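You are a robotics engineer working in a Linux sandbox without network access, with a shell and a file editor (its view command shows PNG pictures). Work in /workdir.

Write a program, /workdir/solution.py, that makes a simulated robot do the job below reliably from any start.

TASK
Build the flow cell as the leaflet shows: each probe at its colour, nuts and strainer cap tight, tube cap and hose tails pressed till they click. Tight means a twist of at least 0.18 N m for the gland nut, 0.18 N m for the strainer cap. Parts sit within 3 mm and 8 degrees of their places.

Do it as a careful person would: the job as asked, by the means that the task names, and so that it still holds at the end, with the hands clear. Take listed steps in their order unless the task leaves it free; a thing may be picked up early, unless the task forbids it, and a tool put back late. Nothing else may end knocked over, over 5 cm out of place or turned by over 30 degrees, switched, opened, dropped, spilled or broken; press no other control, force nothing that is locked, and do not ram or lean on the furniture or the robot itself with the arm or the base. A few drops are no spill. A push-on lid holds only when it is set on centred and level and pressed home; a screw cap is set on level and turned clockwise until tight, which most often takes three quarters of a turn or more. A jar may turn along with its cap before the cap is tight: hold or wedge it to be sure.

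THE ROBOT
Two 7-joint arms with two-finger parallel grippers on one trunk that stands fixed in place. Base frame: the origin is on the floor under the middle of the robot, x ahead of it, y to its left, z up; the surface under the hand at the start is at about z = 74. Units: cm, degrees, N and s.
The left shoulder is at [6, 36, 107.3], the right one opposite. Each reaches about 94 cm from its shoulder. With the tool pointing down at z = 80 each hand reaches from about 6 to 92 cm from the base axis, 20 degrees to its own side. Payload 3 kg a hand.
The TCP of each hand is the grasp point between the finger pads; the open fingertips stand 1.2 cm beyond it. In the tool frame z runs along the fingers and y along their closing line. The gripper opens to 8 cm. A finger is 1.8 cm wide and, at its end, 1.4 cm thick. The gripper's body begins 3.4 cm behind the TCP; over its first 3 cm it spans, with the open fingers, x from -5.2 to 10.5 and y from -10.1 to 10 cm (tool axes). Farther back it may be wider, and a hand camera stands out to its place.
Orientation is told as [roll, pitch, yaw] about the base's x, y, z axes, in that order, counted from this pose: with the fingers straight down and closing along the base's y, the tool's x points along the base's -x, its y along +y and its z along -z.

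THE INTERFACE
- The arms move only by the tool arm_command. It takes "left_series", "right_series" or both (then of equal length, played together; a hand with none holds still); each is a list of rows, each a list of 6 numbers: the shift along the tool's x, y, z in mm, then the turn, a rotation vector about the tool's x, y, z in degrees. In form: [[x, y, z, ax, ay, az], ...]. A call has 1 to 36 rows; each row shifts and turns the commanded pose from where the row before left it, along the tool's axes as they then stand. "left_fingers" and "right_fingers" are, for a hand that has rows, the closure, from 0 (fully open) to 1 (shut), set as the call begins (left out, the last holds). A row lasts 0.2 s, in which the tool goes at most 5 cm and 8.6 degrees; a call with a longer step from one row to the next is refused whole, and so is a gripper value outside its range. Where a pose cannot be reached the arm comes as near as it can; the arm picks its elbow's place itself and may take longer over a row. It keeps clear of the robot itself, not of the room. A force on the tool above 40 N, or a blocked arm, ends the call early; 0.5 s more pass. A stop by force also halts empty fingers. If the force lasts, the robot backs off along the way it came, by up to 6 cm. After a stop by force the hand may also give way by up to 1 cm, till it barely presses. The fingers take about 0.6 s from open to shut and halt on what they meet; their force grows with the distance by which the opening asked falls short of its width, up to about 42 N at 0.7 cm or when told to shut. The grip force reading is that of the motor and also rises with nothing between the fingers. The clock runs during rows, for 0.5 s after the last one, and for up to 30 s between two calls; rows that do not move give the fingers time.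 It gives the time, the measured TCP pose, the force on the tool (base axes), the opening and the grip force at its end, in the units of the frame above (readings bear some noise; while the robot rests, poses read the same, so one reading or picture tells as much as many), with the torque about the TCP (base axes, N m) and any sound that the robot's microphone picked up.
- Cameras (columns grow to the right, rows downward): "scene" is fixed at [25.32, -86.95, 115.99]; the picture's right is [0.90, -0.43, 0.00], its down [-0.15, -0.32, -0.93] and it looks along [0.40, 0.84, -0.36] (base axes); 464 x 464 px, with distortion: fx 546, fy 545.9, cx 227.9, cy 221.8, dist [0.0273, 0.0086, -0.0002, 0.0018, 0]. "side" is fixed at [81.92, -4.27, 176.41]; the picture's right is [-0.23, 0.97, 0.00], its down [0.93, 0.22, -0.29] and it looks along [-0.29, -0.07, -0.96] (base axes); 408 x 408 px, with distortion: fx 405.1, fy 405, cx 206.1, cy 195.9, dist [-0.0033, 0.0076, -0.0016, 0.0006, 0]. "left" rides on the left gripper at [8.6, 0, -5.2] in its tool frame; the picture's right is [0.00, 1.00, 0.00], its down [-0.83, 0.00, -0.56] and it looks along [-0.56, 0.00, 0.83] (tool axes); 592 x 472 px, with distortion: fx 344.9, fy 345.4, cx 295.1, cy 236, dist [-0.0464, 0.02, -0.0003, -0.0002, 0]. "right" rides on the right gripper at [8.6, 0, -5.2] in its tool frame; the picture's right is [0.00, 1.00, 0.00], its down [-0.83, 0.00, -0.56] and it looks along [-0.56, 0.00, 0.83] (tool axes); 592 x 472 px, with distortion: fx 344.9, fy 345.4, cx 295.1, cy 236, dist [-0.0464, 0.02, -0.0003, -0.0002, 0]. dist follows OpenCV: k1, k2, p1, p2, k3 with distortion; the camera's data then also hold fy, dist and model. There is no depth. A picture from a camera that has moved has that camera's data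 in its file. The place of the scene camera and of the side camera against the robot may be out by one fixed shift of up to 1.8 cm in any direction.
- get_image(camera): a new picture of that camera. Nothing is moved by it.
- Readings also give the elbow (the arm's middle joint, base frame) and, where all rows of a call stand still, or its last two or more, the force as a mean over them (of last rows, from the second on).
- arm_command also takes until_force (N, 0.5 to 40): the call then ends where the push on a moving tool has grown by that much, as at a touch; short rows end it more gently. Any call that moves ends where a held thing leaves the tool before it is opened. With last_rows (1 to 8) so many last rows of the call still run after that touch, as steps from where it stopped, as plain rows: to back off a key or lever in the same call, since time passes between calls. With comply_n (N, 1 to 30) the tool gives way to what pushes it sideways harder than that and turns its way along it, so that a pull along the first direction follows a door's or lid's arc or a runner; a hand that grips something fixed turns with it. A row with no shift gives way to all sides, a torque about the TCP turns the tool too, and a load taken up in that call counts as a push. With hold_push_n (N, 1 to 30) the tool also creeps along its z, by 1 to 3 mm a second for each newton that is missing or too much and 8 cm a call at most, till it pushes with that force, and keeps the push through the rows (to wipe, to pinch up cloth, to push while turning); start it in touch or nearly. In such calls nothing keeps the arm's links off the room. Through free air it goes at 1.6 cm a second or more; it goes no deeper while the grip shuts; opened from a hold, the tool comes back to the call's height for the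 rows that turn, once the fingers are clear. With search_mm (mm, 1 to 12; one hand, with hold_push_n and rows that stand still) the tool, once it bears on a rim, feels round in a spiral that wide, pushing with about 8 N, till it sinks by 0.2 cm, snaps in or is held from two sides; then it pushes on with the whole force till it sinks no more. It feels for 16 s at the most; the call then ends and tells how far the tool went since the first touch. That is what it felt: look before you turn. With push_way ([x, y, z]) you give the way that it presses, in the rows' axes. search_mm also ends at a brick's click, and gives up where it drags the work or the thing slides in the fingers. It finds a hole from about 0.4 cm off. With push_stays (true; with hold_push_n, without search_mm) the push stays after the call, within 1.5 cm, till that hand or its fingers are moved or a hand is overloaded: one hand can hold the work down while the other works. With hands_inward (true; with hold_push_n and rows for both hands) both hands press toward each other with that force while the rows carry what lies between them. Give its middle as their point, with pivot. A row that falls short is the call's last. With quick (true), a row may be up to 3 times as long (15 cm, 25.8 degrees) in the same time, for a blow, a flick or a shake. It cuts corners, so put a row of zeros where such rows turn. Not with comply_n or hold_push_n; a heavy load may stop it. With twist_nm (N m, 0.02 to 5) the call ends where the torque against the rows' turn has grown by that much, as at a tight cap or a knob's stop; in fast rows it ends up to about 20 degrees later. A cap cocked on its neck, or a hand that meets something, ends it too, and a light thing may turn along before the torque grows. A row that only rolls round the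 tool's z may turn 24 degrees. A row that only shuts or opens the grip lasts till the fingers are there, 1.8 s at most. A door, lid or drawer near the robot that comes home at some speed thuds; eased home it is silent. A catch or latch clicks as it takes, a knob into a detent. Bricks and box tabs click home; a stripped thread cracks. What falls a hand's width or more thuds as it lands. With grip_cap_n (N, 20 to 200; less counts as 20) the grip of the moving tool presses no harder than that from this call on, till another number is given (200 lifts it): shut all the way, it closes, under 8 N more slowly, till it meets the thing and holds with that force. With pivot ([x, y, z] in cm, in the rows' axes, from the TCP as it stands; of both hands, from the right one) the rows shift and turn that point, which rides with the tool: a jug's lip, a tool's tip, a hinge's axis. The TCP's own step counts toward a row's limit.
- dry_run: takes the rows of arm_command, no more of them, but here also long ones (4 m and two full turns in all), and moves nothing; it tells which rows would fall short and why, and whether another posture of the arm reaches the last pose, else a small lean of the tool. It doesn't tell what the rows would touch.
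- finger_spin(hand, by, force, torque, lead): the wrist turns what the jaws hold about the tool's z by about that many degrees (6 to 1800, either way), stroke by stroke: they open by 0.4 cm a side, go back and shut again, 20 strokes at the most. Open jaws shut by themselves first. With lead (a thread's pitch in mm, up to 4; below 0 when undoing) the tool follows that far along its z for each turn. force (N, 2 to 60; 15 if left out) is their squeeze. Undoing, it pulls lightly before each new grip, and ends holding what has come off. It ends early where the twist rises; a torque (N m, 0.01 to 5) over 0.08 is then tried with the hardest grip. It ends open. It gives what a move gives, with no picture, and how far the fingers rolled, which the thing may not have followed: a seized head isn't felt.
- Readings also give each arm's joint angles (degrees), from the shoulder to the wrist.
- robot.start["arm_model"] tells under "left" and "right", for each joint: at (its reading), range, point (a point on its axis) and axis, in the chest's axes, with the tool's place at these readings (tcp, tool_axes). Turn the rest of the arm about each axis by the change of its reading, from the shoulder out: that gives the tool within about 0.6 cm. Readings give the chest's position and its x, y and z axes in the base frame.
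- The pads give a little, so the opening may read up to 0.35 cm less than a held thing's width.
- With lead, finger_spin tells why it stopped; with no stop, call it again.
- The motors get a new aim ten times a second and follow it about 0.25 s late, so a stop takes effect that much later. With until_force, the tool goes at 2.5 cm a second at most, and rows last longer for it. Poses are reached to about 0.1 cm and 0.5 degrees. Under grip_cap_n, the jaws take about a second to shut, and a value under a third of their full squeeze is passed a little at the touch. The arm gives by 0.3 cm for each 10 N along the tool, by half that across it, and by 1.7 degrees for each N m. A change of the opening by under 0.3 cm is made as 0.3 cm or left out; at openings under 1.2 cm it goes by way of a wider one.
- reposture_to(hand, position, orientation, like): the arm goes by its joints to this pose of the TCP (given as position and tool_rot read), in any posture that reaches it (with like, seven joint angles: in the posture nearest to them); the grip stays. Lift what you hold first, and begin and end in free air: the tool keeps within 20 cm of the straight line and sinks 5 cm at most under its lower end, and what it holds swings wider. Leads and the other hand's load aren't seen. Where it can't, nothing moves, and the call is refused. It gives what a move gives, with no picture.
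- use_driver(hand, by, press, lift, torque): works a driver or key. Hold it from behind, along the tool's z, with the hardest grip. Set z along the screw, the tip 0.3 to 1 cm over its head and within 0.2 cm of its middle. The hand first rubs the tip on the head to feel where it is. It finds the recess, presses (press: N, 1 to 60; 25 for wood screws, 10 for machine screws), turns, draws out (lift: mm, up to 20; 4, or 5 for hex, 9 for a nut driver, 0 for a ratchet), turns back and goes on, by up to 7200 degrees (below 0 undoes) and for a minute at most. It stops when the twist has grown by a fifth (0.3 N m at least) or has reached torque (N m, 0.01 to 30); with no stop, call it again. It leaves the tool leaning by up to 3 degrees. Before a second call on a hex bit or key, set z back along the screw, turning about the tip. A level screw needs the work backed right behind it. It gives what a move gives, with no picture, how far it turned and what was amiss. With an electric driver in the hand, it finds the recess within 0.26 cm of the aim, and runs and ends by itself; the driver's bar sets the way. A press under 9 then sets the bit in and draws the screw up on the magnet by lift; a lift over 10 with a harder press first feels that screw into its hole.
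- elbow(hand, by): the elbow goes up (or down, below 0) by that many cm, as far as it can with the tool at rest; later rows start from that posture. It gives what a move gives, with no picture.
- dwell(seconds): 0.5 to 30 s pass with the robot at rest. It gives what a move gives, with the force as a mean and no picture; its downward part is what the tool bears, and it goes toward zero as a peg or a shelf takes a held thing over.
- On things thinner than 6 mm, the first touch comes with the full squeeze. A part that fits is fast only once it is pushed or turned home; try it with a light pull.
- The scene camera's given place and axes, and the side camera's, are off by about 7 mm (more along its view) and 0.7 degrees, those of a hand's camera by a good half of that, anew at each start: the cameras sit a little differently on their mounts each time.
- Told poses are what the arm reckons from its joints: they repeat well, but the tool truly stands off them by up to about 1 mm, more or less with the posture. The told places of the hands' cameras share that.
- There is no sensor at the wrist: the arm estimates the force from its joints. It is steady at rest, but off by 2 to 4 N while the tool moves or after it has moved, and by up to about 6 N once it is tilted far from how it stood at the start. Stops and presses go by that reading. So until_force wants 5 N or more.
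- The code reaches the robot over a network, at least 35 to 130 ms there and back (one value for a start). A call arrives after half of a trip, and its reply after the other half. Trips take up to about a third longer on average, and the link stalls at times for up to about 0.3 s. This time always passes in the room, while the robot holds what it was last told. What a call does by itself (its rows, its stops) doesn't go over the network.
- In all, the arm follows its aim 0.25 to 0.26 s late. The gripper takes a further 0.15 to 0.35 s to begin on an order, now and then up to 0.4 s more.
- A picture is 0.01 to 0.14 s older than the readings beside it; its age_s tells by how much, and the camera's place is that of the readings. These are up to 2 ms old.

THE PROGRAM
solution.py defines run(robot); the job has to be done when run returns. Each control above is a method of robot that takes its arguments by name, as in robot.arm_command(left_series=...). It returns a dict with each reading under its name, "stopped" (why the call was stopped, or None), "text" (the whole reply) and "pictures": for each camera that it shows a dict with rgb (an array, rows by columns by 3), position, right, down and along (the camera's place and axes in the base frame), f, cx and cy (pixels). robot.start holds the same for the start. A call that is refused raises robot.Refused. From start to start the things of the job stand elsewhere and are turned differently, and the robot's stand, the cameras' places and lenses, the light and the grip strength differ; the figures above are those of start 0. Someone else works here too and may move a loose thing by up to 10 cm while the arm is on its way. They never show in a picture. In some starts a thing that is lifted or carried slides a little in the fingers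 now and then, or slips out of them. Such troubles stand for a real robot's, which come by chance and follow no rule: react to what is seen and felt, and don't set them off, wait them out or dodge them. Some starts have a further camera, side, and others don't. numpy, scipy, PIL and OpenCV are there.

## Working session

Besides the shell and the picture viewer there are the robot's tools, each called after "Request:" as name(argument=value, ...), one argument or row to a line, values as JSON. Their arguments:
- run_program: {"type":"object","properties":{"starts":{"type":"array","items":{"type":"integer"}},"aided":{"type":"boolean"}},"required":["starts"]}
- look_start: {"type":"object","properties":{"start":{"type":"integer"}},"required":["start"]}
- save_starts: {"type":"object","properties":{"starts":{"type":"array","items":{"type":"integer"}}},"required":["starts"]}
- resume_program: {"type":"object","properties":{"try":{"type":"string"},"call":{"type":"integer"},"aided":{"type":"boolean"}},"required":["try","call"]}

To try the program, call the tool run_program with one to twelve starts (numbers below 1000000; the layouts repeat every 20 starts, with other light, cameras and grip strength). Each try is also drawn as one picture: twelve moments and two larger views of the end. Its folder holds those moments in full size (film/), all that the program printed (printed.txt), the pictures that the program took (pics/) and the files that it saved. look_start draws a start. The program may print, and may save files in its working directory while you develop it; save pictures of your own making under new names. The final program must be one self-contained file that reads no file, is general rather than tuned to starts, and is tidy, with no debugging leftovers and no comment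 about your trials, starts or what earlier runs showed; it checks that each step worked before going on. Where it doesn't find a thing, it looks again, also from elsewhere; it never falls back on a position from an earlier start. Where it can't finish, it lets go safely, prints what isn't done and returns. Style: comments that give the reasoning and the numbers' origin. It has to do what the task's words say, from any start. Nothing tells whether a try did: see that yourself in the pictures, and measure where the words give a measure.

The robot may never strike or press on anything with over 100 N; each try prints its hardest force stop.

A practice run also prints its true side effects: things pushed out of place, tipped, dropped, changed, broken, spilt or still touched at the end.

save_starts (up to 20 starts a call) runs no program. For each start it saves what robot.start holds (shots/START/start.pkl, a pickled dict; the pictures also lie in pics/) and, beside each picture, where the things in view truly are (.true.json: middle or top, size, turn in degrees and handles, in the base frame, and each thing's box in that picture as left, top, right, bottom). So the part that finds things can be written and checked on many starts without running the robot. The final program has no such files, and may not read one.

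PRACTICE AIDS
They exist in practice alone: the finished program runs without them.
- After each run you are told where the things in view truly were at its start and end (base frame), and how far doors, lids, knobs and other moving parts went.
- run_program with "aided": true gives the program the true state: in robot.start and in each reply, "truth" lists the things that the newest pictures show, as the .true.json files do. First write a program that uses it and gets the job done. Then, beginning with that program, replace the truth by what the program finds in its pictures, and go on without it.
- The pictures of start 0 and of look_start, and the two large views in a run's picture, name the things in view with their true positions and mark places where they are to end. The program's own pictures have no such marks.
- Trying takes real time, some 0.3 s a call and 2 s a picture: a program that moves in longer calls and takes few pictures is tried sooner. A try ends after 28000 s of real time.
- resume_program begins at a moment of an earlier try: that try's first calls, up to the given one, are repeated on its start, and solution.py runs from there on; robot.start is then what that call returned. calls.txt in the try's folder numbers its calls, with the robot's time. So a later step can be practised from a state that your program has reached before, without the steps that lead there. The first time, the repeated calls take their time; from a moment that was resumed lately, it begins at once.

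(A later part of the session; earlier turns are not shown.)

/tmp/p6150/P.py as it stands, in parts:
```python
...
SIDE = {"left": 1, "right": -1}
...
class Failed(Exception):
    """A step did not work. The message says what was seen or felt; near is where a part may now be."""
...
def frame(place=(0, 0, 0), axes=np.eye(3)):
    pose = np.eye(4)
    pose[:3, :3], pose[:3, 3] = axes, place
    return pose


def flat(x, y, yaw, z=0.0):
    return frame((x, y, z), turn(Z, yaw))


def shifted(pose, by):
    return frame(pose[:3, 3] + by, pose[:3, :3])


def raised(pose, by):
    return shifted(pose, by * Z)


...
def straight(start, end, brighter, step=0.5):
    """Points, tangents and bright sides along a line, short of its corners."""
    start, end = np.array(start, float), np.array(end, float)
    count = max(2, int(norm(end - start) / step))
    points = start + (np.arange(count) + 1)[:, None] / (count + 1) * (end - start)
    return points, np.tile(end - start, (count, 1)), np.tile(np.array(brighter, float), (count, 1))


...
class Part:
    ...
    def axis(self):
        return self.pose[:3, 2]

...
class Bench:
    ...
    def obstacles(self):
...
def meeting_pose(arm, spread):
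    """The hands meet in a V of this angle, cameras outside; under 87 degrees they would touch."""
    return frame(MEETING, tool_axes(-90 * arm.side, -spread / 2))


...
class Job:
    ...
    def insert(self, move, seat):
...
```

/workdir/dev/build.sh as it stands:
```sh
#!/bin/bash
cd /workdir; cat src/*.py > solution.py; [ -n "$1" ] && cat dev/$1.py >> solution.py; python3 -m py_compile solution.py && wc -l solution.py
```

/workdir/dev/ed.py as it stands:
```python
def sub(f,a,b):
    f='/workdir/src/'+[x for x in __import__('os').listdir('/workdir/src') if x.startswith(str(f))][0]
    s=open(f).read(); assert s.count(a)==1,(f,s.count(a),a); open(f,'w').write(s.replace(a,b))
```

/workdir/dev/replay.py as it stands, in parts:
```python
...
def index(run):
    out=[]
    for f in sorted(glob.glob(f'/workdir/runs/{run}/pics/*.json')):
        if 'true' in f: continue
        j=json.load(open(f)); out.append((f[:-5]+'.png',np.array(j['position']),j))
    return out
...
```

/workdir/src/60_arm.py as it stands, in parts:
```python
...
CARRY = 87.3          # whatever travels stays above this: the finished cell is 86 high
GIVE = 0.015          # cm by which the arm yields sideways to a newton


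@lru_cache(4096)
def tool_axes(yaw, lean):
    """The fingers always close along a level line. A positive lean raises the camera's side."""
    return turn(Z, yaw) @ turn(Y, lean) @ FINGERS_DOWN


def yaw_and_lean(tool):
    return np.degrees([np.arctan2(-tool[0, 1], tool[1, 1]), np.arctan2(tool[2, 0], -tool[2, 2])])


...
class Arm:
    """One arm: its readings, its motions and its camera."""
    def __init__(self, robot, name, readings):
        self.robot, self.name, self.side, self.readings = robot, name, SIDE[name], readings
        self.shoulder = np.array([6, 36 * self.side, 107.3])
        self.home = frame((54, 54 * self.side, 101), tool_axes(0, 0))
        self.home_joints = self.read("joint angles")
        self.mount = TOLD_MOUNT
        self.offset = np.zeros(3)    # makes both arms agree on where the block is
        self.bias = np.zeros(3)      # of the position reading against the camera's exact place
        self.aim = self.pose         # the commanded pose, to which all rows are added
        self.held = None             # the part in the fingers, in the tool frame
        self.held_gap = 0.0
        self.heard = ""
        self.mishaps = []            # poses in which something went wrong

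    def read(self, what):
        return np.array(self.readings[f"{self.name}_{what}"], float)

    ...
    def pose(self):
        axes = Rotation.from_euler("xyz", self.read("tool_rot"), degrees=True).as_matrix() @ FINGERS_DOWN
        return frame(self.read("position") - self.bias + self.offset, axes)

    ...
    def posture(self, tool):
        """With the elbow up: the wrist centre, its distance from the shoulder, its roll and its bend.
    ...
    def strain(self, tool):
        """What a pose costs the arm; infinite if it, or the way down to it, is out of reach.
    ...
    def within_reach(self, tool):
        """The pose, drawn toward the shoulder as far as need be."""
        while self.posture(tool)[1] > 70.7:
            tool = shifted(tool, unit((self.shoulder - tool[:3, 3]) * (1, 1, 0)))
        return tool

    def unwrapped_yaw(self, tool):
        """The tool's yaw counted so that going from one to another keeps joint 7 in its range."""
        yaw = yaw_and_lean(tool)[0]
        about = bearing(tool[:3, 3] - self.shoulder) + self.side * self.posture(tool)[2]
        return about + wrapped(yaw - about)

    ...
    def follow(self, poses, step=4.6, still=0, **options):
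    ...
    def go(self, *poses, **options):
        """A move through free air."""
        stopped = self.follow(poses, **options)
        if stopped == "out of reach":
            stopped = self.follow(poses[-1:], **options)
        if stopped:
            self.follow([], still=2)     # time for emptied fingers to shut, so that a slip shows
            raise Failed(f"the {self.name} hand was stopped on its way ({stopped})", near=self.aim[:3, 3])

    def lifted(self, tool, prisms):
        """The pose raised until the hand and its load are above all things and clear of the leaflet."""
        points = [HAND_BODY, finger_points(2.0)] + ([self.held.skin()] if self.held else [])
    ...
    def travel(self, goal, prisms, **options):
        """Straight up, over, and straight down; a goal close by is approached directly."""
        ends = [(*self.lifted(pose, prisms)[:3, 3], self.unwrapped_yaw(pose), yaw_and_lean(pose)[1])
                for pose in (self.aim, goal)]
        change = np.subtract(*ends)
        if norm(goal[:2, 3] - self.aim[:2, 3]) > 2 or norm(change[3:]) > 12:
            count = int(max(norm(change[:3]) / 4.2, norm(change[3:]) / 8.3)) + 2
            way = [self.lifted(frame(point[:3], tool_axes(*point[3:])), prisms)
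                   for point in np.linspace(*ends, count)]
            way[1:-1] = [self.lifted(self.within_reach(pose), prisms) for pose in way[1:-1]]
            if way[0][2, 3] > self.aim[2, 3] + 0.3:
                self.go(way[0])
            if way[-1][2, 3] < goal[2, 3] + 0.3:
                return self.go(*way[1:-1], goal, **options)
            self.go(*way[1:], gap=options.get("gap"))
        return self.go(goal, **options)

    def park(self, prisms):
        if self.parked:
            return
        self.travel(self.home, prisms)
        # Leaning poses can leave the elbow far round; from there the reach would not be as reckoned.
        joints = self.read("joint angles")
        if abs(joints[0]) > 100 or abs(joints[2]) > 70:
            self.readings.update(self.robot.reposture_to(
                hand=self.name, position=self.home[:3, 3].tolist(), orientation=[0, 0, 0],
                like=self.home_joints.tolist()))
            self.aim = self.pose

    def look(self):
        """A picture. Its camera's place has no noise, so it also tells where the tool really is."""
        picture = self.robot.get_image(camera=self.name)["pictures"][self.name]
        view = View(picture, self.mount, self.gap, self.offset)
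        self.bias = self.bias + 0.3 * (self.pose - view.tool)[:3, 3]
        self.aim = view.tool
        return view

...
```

Request:
run_program(
  starts=[70,71,72,73],
)

```text
start 70: the program ran to its end; ended at 84 s after 26 calls; force stops 0; side effects: none; picture: runs/012_start70/film.png
truly, at the start (base frame, cm): flow cell block middle [59.0, 8.5, 76.9], turned 25.0 degrees; probe seal middle [55.1, 42.3, 75.3], turned 11.0 degrees; acidity probe middle [67.9, 36.9, 78.9], turned -90.0 degrees; probe seal middle [52.6, 35.2, 75.3], turned -2.0 degrees; oxygen probe middle [67.8, 29.9, 78.9], turned -90.0 degrees; probe seal middle [55.8, 47.3, 75.3], turned -14.0 degrees; conductivity probe middle [67.9, 43.9, 78.9], turned -90.0 degrees; strainer screen middle [72.2, -28.3, 76.7], turned -65.0 degrees; sight tube middle [65.5, -17.9, 79.3], turned -90.0 degrees; meter float middle [65.5, -23.0, 75.4], turned 76.0 degrees; gland nut middle [63.9, 41.1, 75.8], turned -91.0 degrees; gland nut middle [57.0, 37.8, 75.8], turned -148.0 degrees; gland nut middle [62.8, 28.4, 75.8], turned 89.0 degrees; strainer cap middle [59.3, -9.8, 76.1], turned -48.0 degrees; tube cap middle [56.9, -27.6, 75.2], turned -24.0 degrees; hose tail middle [52.2, -11.0, 76.7], turned -90.0 degrees
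truly, at the end (base frame, cm): flow cell block middle [59.0, 8.5, 76.9], turned 25.0 degrees; probe seal middle [55.1, 42.3, 75.3], turned 11.0 degrees; acidity probe middle [67.9, 36.9, 78.9], turned -90.0 degrees; probe seal middle [52.6, 35.2, 75.3], turned -2.0 degrees; oxygen probe middle [67.8, 29.9, 78.9], turned -90.0 degrees; probe seal middle [55.8, 47.3, 75.3], turned -14.0 degrees; conductivity probe middle [67.9, 43.9, 78.9], turned -90.0 degrees; strainer screen middle [72.2, -28.3, 76.7], turned -65.0 degrees; sight tube middle [65.5, -17.9, 79.3], turned -90.0 degrees; meter float middle [65.5, -23.0, 75.4], turned 76.0 degrees; gland nut middle [63.9, 41.1, 75.8], turned -91.0 degrees; gland nut middle [57.0, 37.8, 75.8], turned -148.0 degrees; gland nut middle [62.8, 28.4, 75.8], turned 89.0 degrees; strainer cap middle [59.3, -9.8, 76.1], turned -48.0 degrees; tube cap middle [56.9, -27.6, 75.2], turned -24.0 degrees; hose tail middle [52.2, -11.0, 76.7], turned -90.0 degrees
8   73.    48.6 -117.5] [ 17.8   29.9  137.09] F [-3.3 -0.2 -3.9] 10
there [ 66.17 -18.02  90.02] [ -0.04 -22.  ] [ 74.8  63.7 -48.8  69.1  34.9  47.2  31.8] [ 19.99   7.9  116.42] F [-1.3  1.7 -1.1] 14
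parked [ 53.97  53.98 100.97] [-0.1 -0.1] [-11.3  -1.9  -9.3 130.4  -0.3  51.4 -20.5] [ 12.69  38.68 139.11] F [-1.3  1.1 -1.2] 22
meet [ 56.2    2.05 100.89] [-90.06 -58.9 ] [  31.5   10.4   -8.3  124.2   81.6   54.  -124.7] [ 18.3   29.79 136.89] F [-3.3  0.2 -2.9] 27
there [ 63.16 -18.04  90.07] [  0.14 -22.1 ] [ 82.3  62.9 -53.7  76.7  39.8  46.2  30. ] [ 16.7   6.8 117.4] F [-0.6  1.6 -0.7] 31
parked [ 54.03  53.95 100.98] [ 0.2 -0.1] [-19.4  -1.8  -1.1 130.3  -0.1  51.4 -20.2] [ 12.8   38.6  139.09] F [-0.8  0.6 -1.9] 38
meet [ 56.07  -2.08 100.88] [ 89.88 -51.5 ] [  46.7   10.   -22.1  123.7   75.3   50.8 -118.1] [ 17.19 -28.7  137.09] F [-4.1  0.3  0.3] 45
there [66.14 18.13 89.97] [  0.13 -21.9 ] [ 77.1  66.9 -54.2  68.1  41.4  49.7  29.4] [ 19.4   -7.31 115.18] F [-0.3  1.1 -1.6] 48
parked [ 54.02 -53.97 100.96] [-0.  0.] [ 25.1  -2.5 -45.4 130.3  -2.4  51.4 -18.7] [ 12.49 -39.38 139.09] F [ 0.  -0.7 -1.7] 56
meet [ 56.03  -2.07 100.92] [ 90.07 -58.9 ] [129.9 -43.8 -97.9 129.7  32.6  20.9 -99.7] [ 26.81 -48.19 129.3 ] F [-1.5 -0.1  0.1] 61
FAILED [61.22 12.96 92.93] [ 22.7 -31.2] [ 163.7  -88.5  -89.5   99.5 -116.1   75.3   64.1] [ 38.59 -36.99 108.18] F [-0.2 -0.9 -4.2] 68
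time_s: 68.1
left_position: [53.97, 53.99, 100.99]
left_tool_rot: [0.1, -0.1, 0.2]
left_ft_force: [-1.1, 0.5, -1.3]
left_mean force: [-1.06, 0.37, -1.33]
left_ft_torque: [-0.1, -0.19, -0.09]
left_finger_gap: 8.0
left_finger_force: 0.1
left_joint angles: [-19.3, -1.8, -1.2, 130.4, -0.1, 51.4, -20.3]
left_elbow: [12.79, 38.6, 139.1]
right_position: [61.22, 12.96, 92.93]
right_tool_rot: [0.2, -31.2, 22.6]
right_ft_force: [-0.2, -0.9, -4.2]
right_mean force: [0.01, -0.88, -4.12]
right_ft_torque: [0.24, -0.39, 0.08]
right_finger_gap: 8.0
right_finger_force: 0.2
right_joint angles: [163.7, -88.5, -89.5, 99.5, -116.1, 75.3, 64.1]
right_elbow: [38.59, -36.99, 108.18]
right joints allow a turn about 
parked [ 54.   -54.06 100.97] [ 0.2 -0.2] [ 23.5  -2.5 -43.9 130.4  -2.2  51.2 -19.2] [ 12.39 -39.38 139.09] F [-0.2  0.3 -0.6] 75
there again [63.19 18.22 90.01] [ -0.16 -21.6 ] [ 57.8  48.5 -16.5  78.   -5.7  40.2  52.3] [ 23.4  -12.8  122.31] F [-2.5  0.2 -0.9] 80
parked [ 53.98 -54.02 101.  ] [-0.3  0.1] [ 18.2  -2.2 -38.7 130.1  -1.4  51.7 -19.3] [ 12.6 -39.3 139.1] F [0.1 1.1 0.6] 84

start 71: the program ran to its end; ended at 79 s after 22 calls; force stops 0; side effects: none; picture: runs/012_start71/film.png
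truly, at the start (base frame, cm): flow cell block middle [53.8, -6.8, 76.9], turned -108.0 degrees; probe seal middle [73.4, 10.1, 74.8], turned -60.0 degrees; acidity probe middle [68.1, 23.0, 78.9], turned -90.0 degrees; probe seal middle [50.3, 36.2, 74.8], turned -130.0 degrees; oxygen probe middle [68.1, 16.0, 78.9], turned -90.0 degrees; probe seal middle [70.8, 19.3, 75.3], turned 102.0 degrees; conductivity probe middle [68.1, 30.0, 78.9], turned -90.0 degrees; strainer screen middle [67.0, -43.7, 77.2], turned 64.0 degrees; sight tube middle [68.1, -37.0, 79.3], turned -90.0 degrees; meter float middle [73.4, -24.5, 74.9], turned -56.0 degrees; gland nut middle [56.7, 32.3, 75.8], turned -4.0 degrees; gland nut middle [58.6, 22.3, 75.8], turned 123.0 degrees; gland nut middle [59.7, 15.0, 75.8], turned -169.0 degrees; strainer cap middle [65.9, -30.4, 76.1], turned 156.0 degrees; tube cap middle [61.5, -45.3, 75.2], turned -74.0 degrees; hose tail middle [54.0, -28.4, 75.4], turned 131.0 degrees
truly, at the end (base frame, cm): flow cell block middle [53.8, -6.8, 76.9], turned -108.0 degrees; probe seal middle [73.4, 10.1, 74.8], turned -60.0 degrees; acidity probe middle [68.1, 23.0, 78.9], turned -90.0 degrees; probe seal middle [50.3, 36.2, 74.8], turned -130.0 degrees; oxygen probe middle [68.1, 16.0, 78.9], turned -90.0 degrees; probe seal middle [70.8, 19.3, 75.3], turned 102.0 degrees; conductivity probe middle [68.1, 30.0, 78.9], turned -90.0 degrees; strainer screen middle [67.0, -43.7, 77.2], turned 64.0 degrees; sight tube middle [68.1, -37.0, 79.3], turned -90.0 degrees; meter float middle [73.4, -24.5, 74.9], turned -56.0 degrees; gland nut middle [56.7, 32.3, 75.8], turned -4.0 degrees; gland nut middle [58.6, 22.3, 75.8], turned 123.0 degrees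; gland nut middle [59.7, 15.0, 75.8], turned -169.0 degrees; strainer cap middle [65.9, -30.4, 76.1], turned 156.0 degrees; tube cap middle [61.5, -45.3, 75.2], turned -74.0 degrees; hose tail middle [54.0, -28.4, 75.4], turned 131.0 degrees
meet [ 56.     2.08 100.86] [-90.02 -51.6 ] [  33.4    9.2   -8.2  124.    73.7   48.8 -117.9] [ 17.62  29.69 137.21] F [ 1.  -1.5  0.8] 11
there [ 66.13 -18.09  90.  ] [  0.06 -22.  ] [ 68.7  58.5 -37.3  69.9  20.6  44.3  38. ] [ 21.7    9.49 118.21] F [ 3.2  1.6 -0.8] 16
parked [ 53.96  53.97 101.04] [ 0.  -0.3] [  4.5  -2.2 -24.9 130.6  -1.2  51.1 -19.6] [ 12.49  38.99 139.2 ] F [-0.4 -0.1  0.9] 24
meet [ 56.11   2.17 100.93] [-90.19 -59.1 ] [  45.4   11.1  -23.1  124.3   83.5   56.7 -125. ] [ 17.82  28.7  136.9 ] F [ 0.7 -1.8  1.1] 30
there [ 63.   -18.11  90.05] [ -0.07 -21.5 ] [ 79.   59.  -47.5  77.4  32.5  44.   32.8] [ 17.7   7.7 118.8] F [ 2.4  1.3 -1.2] 35
parked [ 53.99  53.99 101.04] [-0.1  0.3] [  5.5  -1.9 -25.9 130.   -1.2  51.9 -19.7] [ 12.68  39.   139.1 ] F [ 0.1  0.3 -1.1] 43
meet [ 56.11  -2.1  100.8 ] [ 89.92 -51.6 ] [  32.6    9.4   -7.3  123.9   73.7   48.7 -117.9] [ 17.71 -29.81 137.11] F [ 1.1 -1.8 -1.2] 48
there [66.2  18.01 89.98] [  0.09 -22.1 ] [ 68.7  58.6 -37.4  69.9  20.3  44.3  38. ] [ 21.71  -9.49 118.2 ] F [-0.6  0.6 -1.9] 52
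parked [ 53.99 -54.03 100.98] [-0.  -0.2] [ 11.2  -2.2 -31.7 130.5  -1.5  51.2 -19.4] [ 12.5  -39.09 139.1 ] F [-0.3 -2.1  0.1] 60
meet [ 56.04  -2.02 100.93] [ 89.97 -59.  ] [  71.5   15.5  -51.1  124.3   88.5   62.5 -125.6] [ 16.3  -25.31 136.41] F [ 0.  -0.5 -2.9] 67
there [62.99 18.19 90.18] [  0.24 -21.8 ] [ 86.6  69.6 -63.7  75.6  52.9  51.4  24.8] [ 15.2   -5.61 114.93] F [-1.  -1.4 -0.3] 72
parked [ 53.96 -54.02 100.99] [-0.2  0.2] [ 16.6  -2.1 -37.  130.1  -1.8  51.8 -19. ] [ 12.6  -39.19 139.1 ] F [ 1.1 -1.5 -1.3] 79

start 72: the program ran to its end; ended at 119 s after 131 calls; force stops 0; side effects: none; picture: runs/012_start72/film.png
truly, at the start (base frame, cm): flow cell block middle [67.7, -6.8, 76.9], turned -93.0 degrees; probe seal middle [73.1, 20.9, 74.8], turned -116.0 degrees; acidity probe middle [68.1, 23.0, 78.9], turned -90.0 degrees; probe seal middle [50.1, 32.6, 74.8], turned -98.0 degrees; oxygen probe middle [68.1, 16.0, 78.9], turned -90.0 degrees; probe seal middle [73.3, 12.8, 74.8], turned -126.0 degrees; conductivity probe middle [68.1, 30.0, 78.9], turned -90.0 degrees; strainer screen middle [66.6, -32.4, 77.2], turned 27.0 degrees; sight tube middle [67.6, -36.5, 79.3], turned -94.0 degrees; meter float middle [55.7, -46.5, 75.4], turned -165.0 degrees; gland nut middle [64.1, 27.8, 75.8], turned 2.0 degrees; gland nut middle [61.5, 23.0, 75.8], turned -90.0 degrees; gland nut middle [57.8, 15.4, 75.8], turned -15.0 degrees; strainer cap middle [58.8, -32.5, 76.1], turned -95.0 degrees; tube cap middle [65.6, -42.6, 75.2], turned 130.0 degrees; hose tail middle [49.6, -29.0, 74.9], turned 176.0 degrees
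truly, at the end (base frame, cm): flow cell block middle [67.7, -6.8, 76.9], turned -93.0 degrees; probe seal middle [73.1, 20.9, 74.8], turned -116.0 degrees; acidity probe middle [68.1, 23.0, 78.9], turned -90.0 degrees; probe seal middle [50.1, 32.6, 74.8], turned -98.0 degrees; oxygen probe middle [68.1, 16.0, 78.9], turned -90.0 degrees; probe seal middle [73.3, 12.8, 74.8], turned -126.0 degrees; conductivity probe middle [68.1, 30.0, 78.9], turned -90.0 degrees; strainer screen middle [66.6, -32.4, 77.2], turned 27.0 degrees; sight tube middle [67.6, -36.5, 79.3], turned -94.0 degrees; meter float middle [55.7, -46.5, 75.4], turned -165.0 degrees; gland nut middle [64.1, 27.8, 75.8], turned 2.0 degrees; gland nut middle [61.5, 23.0, 75.8], turned -90.0 degrees; gland nut middle [57.8, 15.4, 75.8], turned -15.0 degrees; strainer cap middle [58.8, -32.5, 76.1], turned -95.0 degrees; tube cap middle [65.6, -42.6, 75.2], turned 130.0 degrees; hose tail middle [49.6, -29.0, 74.9], turned 176.0 degrees
 -43.41 130.81] F [-2.9  2.1  9.1] 15
[ 50.08 -58.12  75.26]
after picture [ 50.02 -58.01  75.23] [0.1 0. ] [-16.   29.6  -8.1 135.6  15.1  15.7 -37.8] [ 27.51 -43.41 130.81] F [-2.9  2.2  9.1] 16
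0 high [ 0.07 -0.14 -0.08] [-0.33 -0.05 -0.23]
0 low [ 0.14 -0.11 -0.05] [-0.33 -0.07 -0.25]
0 rest [ 0.15 -0.1  -0.05] [-0.32 -0.07 -0.25]
0 again [ 0.12 -0.11 -0.06] [-0.31 -0.06 -0.25]
0 again [ 0.14 -0.13 -0.08] [-0.31 -0.05 -0.25]
0 entry [ 0.17 -0.16 -0.11] [-0.32 -0.07 -0.26]
0 in [ 0.16 -0.16 -0.07] [-0.35 -0.04 -0.26]
1 high [ 0.1  -0.05 -0.02] [-0.39 -0.11 -0.18]
1 low [ 0.11 -0.07 -0.08] [-0.4  -0.12 -0.2 ]
1 rest [ 0.11 -0.07 -0.07] [-0.4  -0.12 -0.2 ]
1 again [ 0.05 -0.07 -0.1 ] [-0.4  -0.13 -0.23]
1 again [ 0.08 -0.09 -0.06] [-0.38 -0.13 -0.2 ]
1 entry [ 0.08 -0.08 -0.08] [-0.4  -0.13 -0.2 ]
1 in [ 0.09 -0.11 -0.04] [-0.38 -0.14 -0.23]
2 high [ 0.09 -0.05 -0.08] [-0.37 -0.24 -0.02]
2 low [ 0.14 -0.09 -0.06] [-0.37 -0.21  0.  ]
2 rest [ 0.14 -0.09 -0.05] [-0.37 -0.21  0.  ]
2 again [ 0.13 -0.11 -0.08] [-0.35 -0.22 -0.  ]
2 again [ 0.08 -0.   -0.15] [-0.35 -0.22 -0.02]
2 entry [ 0.1   0.01 -0.06] [-0.35 -0.21  0.01]
2 in [ 0.06 -0.06 -0.12] [-0.35 -0.21 -0.02]
3 high [ 0.15 -0.08 -0.07] [-0.37 -0.13 -0.11]
3 low [ 0.13 -0.11 -0.16] [-0.38 -0.11 -0.12]
3 rest [ 0.14 -0.1  -0.15] [-0.37 -0.12 -0.12]
3 again [ 0.15 -0.06 -0.12] [-0.39 -0.1  -0.13]
3 again [ 0.09 -0.07 -0.14] [-0.38 -0.1  -0.12]
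3 entry [ 0.1  -0.05 -0.09] [-0.37 -0.12 -0.13]
3 in [ 0.13 -0.04 -0.13] [-0.39 -0.09 -0.13]
4 high [ 0.08 -0.09 -0.07] [-0.42 -0.11  0.  ]
4 low [ 0.08 -0.11 -0.04] [-0.42 -0.11 -0.03]
4 rest [ 0.08 -0.11 -0.03] [-0.42 -0.12 -0.03]
4 again [ 0.08 -0.09 -0.07] [-0.43 -0.1  -0.04]
4 again [ 0.08 -0.13 -0.05] [-0.42 -0.11 -0.04]
4 entry [ 0.08 -0.13 -0.06] [-0.42 -0.11 -0.02]
4 in [ 0.11 -0.16 -0.08] [-0.4  -0.12 -0.04]
5 high [ 0.05 -0.13 -0.05] [-0.12 -0.01 -0.16]
5 low [ 0.09 -0.14 -0.1 ] [-0.11 -0.04 -0.17]
5 rest [ 0.09 -0.14 -0.1 ] [-0.11 -0.04 -0.16]
5 again [ 0.12 -0.1  -0.04] [-0.12 -0.04 -0.16]
5 again [ 0.1  -0.09 -0.08] [-0.12 -0.03 -0.16]
5 entry [ 0.1  -0.09 -0.07] [-0.12 -0.   -0.17]
5 in [ 0.09 -0.12 -0.04] [-0.1  -0.01 -0.15]
6 high [ 0.12 -0.08 -0.09] [-0.01 -0.19  0.09]
6 low [ 0.1  -0.04 -0.09] [ 0.   -0.19  0.11]
6 rest [ 0.1  -0.04 -0.09] [ 0.   -0.19  0.11]
6 again [ 0.11  0.02 -0.09] [ 0.   -0.19  0.11]
6 again [ 0.12 -0.   -0.05] [-0.   -0.19  0.11]
6 entry [ 0.12 -0.02 -0.07] [ 0.   -0.16  0.12]
6 in [ 0.14 -0.02 -0.09] [ 0.01 -0.21  0.12]

start 73: the program ran to its end; ended at 113 s after 131 calls; force stops 0; side effects: none; picture: runs/012_start73/film.png
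truly, at the start (base frame, cm): flow cell block middle [70.0, 13.8, 76.9], turned -83.0 degrees; probe seal middle [61.1, 41.8, 75.3], turned 104.0 degrees; acidity probe middle [73.1, 43.0, 78.9], turned -90.0 degrees; probe seal middle [59.9, 45.8, 75.3], turned -15.0 degrees; oxygen probe middle [73.1, 36.0, 78.9], turned -90.0 degrees; probe seal middle [72.6, 56.2, 74.8], turned 101.0 degrees; conductivity probe middle [73.1, 50.0, 78.9], turned -90.0 degrees; strainer screen middle [73.2, -24.3, 77.2], turned 135.0 degrees; sight tube middle [73.1, -17.0, 79.3], turned -90.0 degrees; meter float middle [72.1, -20.8, 75.4], turned -157.0 degrees; gland nut middle [66.4, 51.6, 75.8], turned 31.0 degrees; gland nut middle [68.6, 45.1, 75.8], turned -85.0 degrees; gland nut middle [62.5, 36.9, 75.8], turned -29.0 degrees; strainer cap middle [67.6, -11.5, 76.1], turned -41.0 degrees; tube cap middle [65.4, -18.5, 75.2], turned 76.0 degrees; hose tail middle [54.8, -6.2, 75.1], turned 179.0 degrees
truly, at the end (base frame, cm): flow cell block middle [70.0, 13.8, 76.9], turned -83.0 degrees; probe seal middle [61.1, 41.8, 75.3], turned 104.0 degrees; acidity probe middle [73.1, 43.0, 78.9], turned -90.0 degrees; probe seal middle [59.9, 45.8, 75.3], turned -15.0 degrees; oxygen probe middle [73.1, 36.0, 78.9], turned -90.0 degrees; probe seal middle [72.6, 56.2, 74.8], turned 101.0 degrees; conductivity probe middle [73.1, 50.0, 78.9], turned -90.0 degrees; strainer screen middle [73.2, -24.3, 77.2], turned 135.0 degrees; sight tube middle [73.1, -17.0, 79.3], turned -90.0 degrees; meter float middle [72.1, -20.8, 75.4], turned -157.0 degrees; gland nut middle [66.4, 51.6, 75.8], turned 31.0 degrees; gland nut middle [68.6, 45.1, 75.8], turned -85.0 degrees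; gland nut middle [62.5, 36.9, 75.8], turned -29.0 degrees; strainer cap middle [67.6, -11.5, 76.1], turned -41.0 degrees; tube cap middle [65.4, -18.5, 75.2], turned 76.0 degrees; hose tail middle [54.8, -6.2, 75.1], turned 179.0 degrees
act [50.1  58.01 75.2 ]
after picture [50.06 57.96 75.21] [-0.1  0. ] [-18.8  29.4  -5.9 135.8  11.1  15.2 -34.8] [ 27.21  44.1  130.81] F [-5.5 -0.4  8.7] 16
[50.1  58.01 75.2 ]
after picture [50.06 57.96 75.21] [-0.1  0. ] [-18.8  29.4  -5.9 135.8  11.1  15.2 -34.8] [ 27.21  44.1  130.81] F [-5.5 -0.4  8.7] 17
0 high [ 0.28  0.08 -0.07] [0.05 0.1  0.05]
0 low [ 0.24  0.12 -0.08] [0.04 0.08 0.06]
0 rest [ 0.24  0.11 -0.07] [0.04 0.07 0.06]
0 again [ 0.28  0.06 -0.04] [0.05 0.09 0.05]
0 again [ 0.24  0.06 -0.01] [0.06 0.08 0.06]
0 entry [ 0.28  0.05 -0.1 ] [0.06 0.08 0.06]
0 in [ 0.29  0.11 -0.03] [0.06 0.07 0.05]
1 high [ 0.27  0.21 -0.08] [-0.04  0.02  0.21]
1 low [ 0.23  0.12 -0.01] [-0.04  0.02  0.21]
1 rest [ 0.23  0.12 -0.01] [-0.04  0.02  0.21]
1 again [0.29 0.12 0.  ] [-0.05  0.    0.23]
1 again [0.26 0.2  0.  ] [-0.05  0.    0.23]
1 entry [ 0.27  0.16 -0.05] [-0.04  0.03  0.21]
1 in [ 0.27  0.2  -0.05] [-0.03  0.03  0.21]
2 high [0.25 0.12 0.06] [-0.08 -0.03  0.01]
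2 low [ 0.28  0.12 -0.03] [-0.07 -0.   -0.01]
2 rest [ 0.28  0.12 -0.02] [-0.07 -0.01 -0.01]
2 again [0.3  0.09 0.03] [-0.08  0.   -0.01]
2 again [ 0.27  0.12 -0.02] [-0.07  0.02 -0.  ]
2 entry [0.28 0.12 0.01] [-0.08  0.01 -0.01]
2 in [0.31 0.1  0.01] [-0.07  0.01 -0.01]
3 high [ 0.27  0.16 -0.  ] [-0.13  0.01  0.42]
3 low [ 0.24  0.1  -0.03] [-0.17 -0.02  0.42]
3 rest [ 0.25  0.11 -0.01] [-0.18 -0.03  0.42]
3 again [0.23 0.14 0.01] [-0.18 -0.03  0.42]
3 again [ 0.27  0.12 -0.03] [-0.13  0.01  0.45]
3 entry [ 0.28  0.13 -0.07] [-0.14 -0.02  0.43]
3 in [ 0.29  0.09 -0.01] [-0.17 -0.02  0.44]
4 high [ 0.26  0.16 -0.04] [0.17 0.07 0.13]
4 low [0.22 0.09 0.01] [0.19 0.1  0.17]
4 rest [0.22 0.09 0.01] [0.18 0.1  0.17]
4 again [0.23 0.16 0.04] [0.2  0.1  0.15]
4 again [0.24 0.18 0.01] [0.2  0.1  0.15]
4 entry [ 0.25  0.19 -0.02] [0.2  0.1  0.16]
4 in [ 0.24  0.11 -0.01] [0.19 0.09 0.16]
5 high [ 0.19  0.15 -0.03] [0.04 0.26 0.23]
5 low [0.23 0.1  0.  ] [0.02 0.28 0.19]
5 rest [0.23 0.1  0.  ] [0.02 0.28 0.19]
5 again [0.2  0.17 0.01] [0.04 0.27 0.17]
5 again [ 0.23  0.18 -0.02] [0.03 0.28 0.18]
5 entry [0.25 0.17 0.03] [0.04 0.28 0.16]
5 in [0.26 0.17 0.  ] [0.03 0.3  0.19]
6 high [ 0.23  0.13 -0.04] [ 0.01 -0.19  0.13]
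6 low [ 0.22  0.19 -0.01] [ 0.01 -0.19  0.12]
6 rest [0.22 0.18 0.  ] [ 0.   -0.2   0.11]
6 again [ 0.18  0.18 -0.02] [ 0.01 -0.21  0.1 ]
6 again [ 0.24  0.16 -0.02] [ 0.01 -0.2   0.1 ]
6 entry [0.25 0.13 0.04] [ 0.01 -0.21  0.1 ]
6 in [ 0.22  0.14 -0.03] [ 0.02 -0.18  0.1 ]
```

```bash
cd /workdir; cat dev/ed.py
python3 - <<'E'
import sys; sys.path.insert(0,'dev'); from ed import sub
sub(60,'''GIVE = 0.015          # cm by which the arm yields sideways to a newton
''','''GIVE = 0.015          # cm by which the arm yields sideways to a newton
# An arm waits far enough out that joint 2 is well off zero; there, joints 1 and 3 would line up.
HOME, HOME_JOINTS = np.array([63, 57, 98]), [-20, 15, 0, 113, 0, 52, -20]
''')
sub(60,'''        self.home = frame((54, 54 * self.side, 101), tool_axes(0, 0))
        self.home_joints = self.read("joint angles")
''','''        self.home = frame(HOME * (1, self.side, 1), tool_axes(0, 0))
''')
sub(60,'''        self.mishaps = []            # poses in which something went wrong
''','''        self.mishaps = []            # poses in which something went wrong
        self.wound_up = False        # a joint has run into its limit
''')
sub(60,'''    def unwrapped_yaw(self, tool):''','''    def in_passing(self, tool):
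        """A pose on the way, set more upright where the wrist would be nearly straight."""
        yaw, lean = yaw_and_lean(tool)
        while self.posture(tool)[3] < 40 and abs(lean) > 3:
            lean *= 0.85
            tool = frame(tool[:3, 3], tool_axes(yaw, lean))
        return self.within_reach(tool)

    def unwrapped_yaw(self, tool):''')
sub(60,'''            stopped = self.follow(poses[-1:], **options)
        if stopped:
''','''            stopped = self.follow(poses[-1:], **options)
        if stopped == "out of reach":
            self.wound_up = True
            self.mishaps.append(poses[-1])
            raise Failed(f"the {self.name} hand does not reach its pose")
        if stopped:
''')
sub(60,'''        """Straight up, over, and straight down; a goal close by is approached directly."""
''','''        """Straight up, over, and straight down; a goal close by is approached directly."""
        if self.wound_up:
            self.park(prisms)
''')
sub(60,"[self.lifted(self.within_reach(pose), prisms) for pose in way[1:-1]]","[self.lifted(self.in_passing(pose), prisms) for pose in way[1:-1]]")
old=open('src/60_arm.py').read()
a=old.index('    def park(self, prisms):'); b=old.index('    def look(self):')
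sub(60,old[a:b],'''    def park(self, prisms):
        """Goes home, and there puts the elbow back up: the reach is reckoned for that posture."""
        if self.parked and not self.wound_up:
            return
        self.wound_up = False
        try:
            self.travel(self.home, prisms)
        except Failed:
            if not self.wound_up:
                raise
            # A move by the joints may sink 5 on its way.
            self.follow([raised(self.lifted(self.aim, prisms), 6)])
        if self.wound_up or abs(self.read("joint angles") - HOME_JOINTS).max() > 35:
            self.wound_up = False
            self.readings.update(self.robot.reposture_to(
                hand=self.name, position=self.home[:3, 3].tolist(), orientation=[0, 0, 0], like=HOME_JOINTS))
            self.aim = self.pose

''')
E
cat > dev/e9.py <<'E'

import os, pickle
np.set_printoptions(precision=1, suppress=True, linewidth=200)
def run(robot):
    start=int(os.getcwd().split('start')[-1]); rng=np.random.default_rng(start)
    R=dict(robot.start); arms={h:Arm(robot,h,R) for h in SIDE}; B=Bench(leaflet=flat(77,0,0)); pr=B.obstacles()
    out=open('log.txt','w')
    def say(a,w): print(w,a.pose[:3,3],yaw_and_lean(a.pose).round(),a.read('joint angles').round(),round(R['time_s']),file=out,flush=True)
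    for a in arms.values(): a.park(pr); say(a,'home')
    a=arms['left' if start%2 else 'right']; s=a.side; fails=0
    def rnd(leans,lo,hi):
        while True:
            t=frame((rng.uniform(47,73),s*rng.uniform(lo,hi),rng.uniform(77,82)),tool_axes(rng.uniform(-180,180),rng.choice(leans)))
            if a.strain(t)<1.6: return a.lifted(raised(t,8),pr)
    def to(t,w):
        nonlocal fails
        for k in range(2):
            try: a.travel(t,pr); say(a,w); return
            except Failed as e: say(a,f'FAILED {w} {e} {t[:3,3]} {yaw_and_lean(t)}'); fails+=1
    for k in range(9):
        if k%2:
            to(rnd([0,12,-24,24,48,-27],5,52),'tray'); to(meeting_pose(a,rng.uniform(88,140)),'give')
        else:
            to(meeting_pose(a,rng.uniform(88,140))@frame(-12*Z),'near'); a.go(a.aim@frame(10*Z)); say(a,'take'); to(rnd([0,12,-12,24,-24,-24],-22,22),'seat')
            if k%4==0: to(rnd([0,12,-24,24,48,-27],5,52),'tray'); to(rnd([0,12,-12,24,-24,-24],-22,22),'seat')
        a.travel(a.home,pr); say(a,'back'); a.aim=shifted(a.aim,0*Z)
        if abs(a.read("joint angles") - HOME_JOINTS).max() > 35: a.wound_up=True; a.park(pr); say(a,'REPOST')
    print('fails',fails)
E
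dev/build.sh e9
```

```text
def sub(f,a,b):
    f='/workdir/src/'+[x for x in __import__('os').listdir('/workdir/src') if x.startswith(str(f))][0]
    s=open(f).read(); assert s.count(a)==1,(f,s.count(a),a); open(f,'w').write(s.replace(a,b))
2150 solution.py
```

Request:
run_program(
  starts=[74,75,76,77],
)

```text
start 74: the program crashed; ended at 147 s after 48 calls; force stops 0; side effects: none; picture: runs/013_start74/film.png
truly, at the start (base frame, cm): flow cell block middle [61.1, -5.9, 76.9], turned -133.0 degrees; probe seal middle [49.8, 27.1, 74.8], turned -175.0 degrees; acidity probe middle [69.5, 23.2, 78.9], turned -88.0 degrees; probe seal middle [57.9, 30.5, 75.3], turned -94.0 degrees; oxygen probe middle [69.7, 16.2, 78.9], turned -88.0 degrees; probe seal middle [51.6, 17.2, 74.8], turned 83.0 degrees; conductivity probe middle [69.4, 30.2, 78.9], turned -88.0 degrees; strainer screen middle [68.6, -42.8, 77.2], turned 98.0 degrees; sight tube middle [67.8, -38.9, 79.3], turned -104.0 degrees; meter float middle [70.5, -35.9, 75.4], turned 149.0 degrees; gland nut middle [63.4, 31.3, 75.8], turned 101.0 degrees; gland nut middle [62.9, 23.1, 75.8], turned -88.0 degrees; gland nut middle [63.1, 16.1, 75.8], turned -88.0 degrees; strainer cap middle [58.8, -34.8, 76.1], turned 127.0 degrees; tube cap middle [63.1, -43.2, 75.2], turned 150.0 degrees; hose tail middle [50.0, -23.9, 74.9], turned -82.0 degrees
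truly, at the end (base frame, cm): flow cell block middle [61.1, -5.9, 76.9], turned -133.0 degrees; probe seal middle [49.8, 27.1, 74.8], turned -175.0 degrees; acidity probe middle [69.5, 23.2, 78.9], turned -88.0 degrees; probe seal middle [57.9, 30.5, 75.3], turned -94.0 degrees; oxygen probe middle [69.7, 16.2, 78.9], turned -88.0 degrees; probe seal middle [51.6, 17.2, 74.8], turned 83.0 degrees; conductivity probe middle [69.4, 30.2, 78.9], turned -88.0 degrees; strainer screen middle [68.6, -42.8, 77.2], turned 98.0 degrees; sight tube middle [67.8, -38.9, 79.3], turned -104.0 degrees; meter float middle [70.5, -35.9, 75.4], turned 149.0 degrees; gland nut middle [63.4, 31.3, 75.8], turned 101.0 degrees; gland nut middle [62.9, 23.1, 75.8], turned -88.0 degrees; gland nut middle [63.1, 16.1, 75.8], turned -88.0 degrees; strainer cap middle [58.8, -34.8, 76.1], turned 127.0 degrees; tube cap middle [63.1, -43.2, 75.2], turned 150.0 degrees; hose tail middle [50.0, -23.9, 74.9], turned -82.0 degrees
Traceback (most recent call last):
  File "solution.py", line 2149, in run
    if abs(a.read("joint angles") - HOME_JOINTS).max() > 35: a.wound_up=True; a.park(pr); say(a,'REPOST')
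                                                                              ~~~~~~^^^^
  File "solution.py", line 1238, in park
    self.readings.update(self.robot.reposture_to(
                         ~~~~~~~~~~~~~~~~~~~~~~~^
Refused: it found no way there; nothing moved

start 75: the program ran to its end; ended at 149 s after 44 calls; force stops 0; side effects: none; picture: runs/013_start75/film.png
truly, at the start (base frame, cm): flow cell block middle [65.6, -1.4, 76.9], turned -24.0 degrees; probe seal middle [64.9, 45.3, 74.8], turned -13.0 degrees; acidity probe middle [74.8, 28.7, 78.9], turned -93.0 degrees; probe seal middle [58.8, 21.4, 75.3], turned 80.0 degrees; oxygen probe middle [74.5, 21.7, 78.9], turned -93.0 degrees; probe seal middle [56.9, 31.8, 74.8], turned -92.0 degrees; conductivity probe middle [75.2, 35.7, 78.9], turned -93.0 degrees; strainer screen middle [58.5, -22.4, 76.7], turned -168.0 degrees; sight tube middle [75.0, -31.6, 79.3], turned -103.0 degrees; meter float middle [76.7, -21.9, 75.4], turned 21.0 degrees; gland nut middle [69.4, 35.1, 75.8], turned 102.0 degrees; gland nut middle [68.3, 29.0, 75.8], turned -93.0 degrees; gland nut middle [67.9, 22.0, 75.8], turned -93.0 degrees; strainer cap middle [68.9, -24.3, 76.1], turned -31.0 degrees; tube cap middle [64.2, -30.2, 75.2], turned 143.0 degrees; hose tail middle [63.8, -21.8, 76.7], turned -103.0 degrees
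truly, at the end (base frame, cm): flow cell block middle [65.6, -1.4, 76.9], turned -24.0 degrees; probe seal middle [64.9, 45.3, 74.8], turned -13.0 degrees; acidity probe middle [74.8, 28.7, 78.9], turned -93.0 degrees; probe seal middle [58.8, 21.4, 75.3], turned 80.0 degrees; oxygen probe middle [74.5, 21.7, 78.9], turned -93.0 degrees; probe seal middle [56.9, 31.8, 74.8], turned -92.0 degrees; conductivity probe middle [75.2, 35.7, 78.9], turned -93.0 degrees; strainer screen middle [58.5, -22.4, 76.7], turned -168.0 degrees; sight tube middle [75.0, -31.6, 79.3], turned -103.0 degrees; meter float middle [76.7, -21.9, 75.4], turned 21.0 degrees; gland nut middle [69.4, 35.1, 75.8], turned 102.0 degrees; gland nut middle [68.3, 29.0, 75.8], turned -93.0 degrees; gland nut middle [67.9, 22.0, 75.8], turned -93.0 degrees; strainer cap middle [68.9, -24.3, 76.1], turned -31.0 degrees; tube cap middle [64.2, -30.2, 75.2], turned 143.0 degrees; hose tail middle [63.8, -21.8, 76.7], turned -103.0 degrees
fails 0

start 76: the program ran to its end; ended at 153 s after 44 calls; force stops 0; side effects: none; picture: runs/013_start76/film.png
truly, at the start (base frame, cm): flow cell block middle [59.8, 3.7, 76.9], turned -173.0 degrees; probe seal middle [70.5, 43.8, 75.3], turned -55.0 degrees; acidity probe middle [68.1, 33.0, 78.9], turned -90.0 degrees; probe seal middle [73.4, 32.0, 74.8], turned 147.0 degrees; oxygen probe middle [68.1, 26.0, 78.9], turned -90.0 degrees; probe seal middle [49.8, 40.8, 74.8], turned 113.0 degrees; conductivity probe middle [68.1, 40.0, 78.9], turned -90.0 degrees; strainer screen middle [56.6, -25.4, 77.2], turned 27.0 degrees; sight tube middle [66.8, -27.8, 79.3], turned -91.0 degrees; meter float middle [53.3, -38.4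, 75.4], turned 180.0 degrees; gland nut middle [62.8, 39.6, 75.8], turned -74.0 degrees; gland nut middle [63.5, 33.3, 75.8], turned 28.0 degrees; gland nut middle [61.2, 24.5, 75.8], turned 35.0 degrees; strainer cap middle [61.5, -24.7, 76.1], turned -119.0 degrees; tube cap middle [64.5, -36.4, 75.2], turned 100.0 degrees; hose tail middle [58.3, -13.7, 74.9], turned -86.0 degrees
truly, at the end (base frame, cm): flow cell block middle [59.8, 3.7, 76.9], turned -173.0 degrees; probe seal middle [70.5, 43.8, 75.3], turned -55.0 degrees; acidity probe middle [68.1, 33.0, 78.9], turned -90.0 degrees; probe seal middle [73.4, 32.0, 74.8], turned 147.0 degrees; oxygen probe middle [68.1, 26.0, 78.9], turned -90.0 degrees; probe seal middle [49.8, 40.8, 74.8], turned 113.0 degrees; conductivity probe middle [68.1, 40.0, 78.9], turned -90.0 degrees; strainer screen middle [56.6, -25.4, 77.2], turned 27.0 degrees; sight tube middle [66.8, -27.8, 79.3], turned -91.0 degrees; meter float middle [53.3, -38.4, 75.4], turned 180.0 degrees; gland nut middle [62.8, 39.6, 75.8], turned -74.0 degrees; gland nut middle [63.5, 33.3, 75.8], turned 28.0 degrees; gland nut middle [61.2, 24.5, 75.8], turned 35.0 degrees; strainer cap middle [61.5, -24.7, 76.1], turned -119.0 degrees; tube cap middle [64.5, -36.4, 75.2], turned 100.0 degrees; hose tail middle [58.3, -13.7, 74.9], turned -86.0 degrees
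fails 0

start 77: the program ran to its end; ended at 149 s after 46 calls; force stops 0; side effects: none; picture: runs/013_start77/film.png
truly, at the start (base frame, cm): flow cell block middle [58.4, -0.5, 76.9], turned 3.0 degrees; probe seal middle [50.3, 33.2, 74.8], turned 136.0 degrees; acidity probe middle [67.9, 21.5, 78.9], turned -92.0 degrees; probe seal middle [56.7, 36.5, 74.8], turned -44.0 degrees; oxygen probe middle [67.7, 14.5, 78.9], turned -92.0 degrees; probe seal middle [53.4, 19.2, 75.3], turned -80.0 degrees; conductivity probe middle [68.2, 28.4, 78.9], turned -92.0 degrees; strainer screen middle [50.2, -23.5, 76.7], turned 136.0 degrees; sight tube middle [69.0, -38.2, 79.3], turned -91.0 degrees; meter float middle [66.5, -46.0, 75.4], turned -135.0 degrees; gland nut middle [58.2, 30.0, 75.8], turned -46.0 degrees; gland nut middle [59.7, 22.9, 75.8], turned -33.0 degrees; gland nut middle [57.1, 12.8, 75.8], turned 109.0 degrees; strainer cap middle [64.0, -32.3, 76.1], turned -61.0 degrees; tube cap middle [60.4, -47.6, 75.2], turned 82.0 degrees; hose tail middle [56.7, -27.8, 75.4], turned -83.0 degrees
truly, at the end (base frame, cm): flow cell block middle [58.4, -0.5, 76.9], turned 3.0 degrees; probe seal middle [50.3, 33.2, 74.8], turned 136.0 degrees; acidity probe middle [67.9, 21.5, 78.9], turned -92.0 degrees; probe seal middle [56.7, 36.5, 74.8], turned -44.0 degrees; oxygen probe middle [67.7, 14.5, 78.9], turned -92.0 degrees; probe seal middle [53.4, 19.2, 75.3], turned -80.0 degrees; conductivity probe middle [68.2, 28.4, 78.9], turned -92.0 degrees; strainer screen middle [50.2, -23.5, 76.7], turned 136.0 degrees; sight tube middle [69.0, -38.2, 79.3], turned -91.0 degrees; meter float middle [66.5, -46.0,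 75.4], turned -135.0 degrees; gland nut middle [58.2, 30.0, 75.8], turned -46.0 degrees; gland nut middle [59.7, 22.9, 75.8], turned -33.0 degrees; gland nut middle [57.1, 12.8, 75.8], turned 109.0 degrees; strainer cap middle [64.0, -32.3, 76.1], turned -61.0 degrees; tube cap middle [60.4, -47.6, 75.2], turned 82.0 degrees; hose tail middle [56.7, -27.8, 75.4], turned -83.0 degrees
fails 0
```

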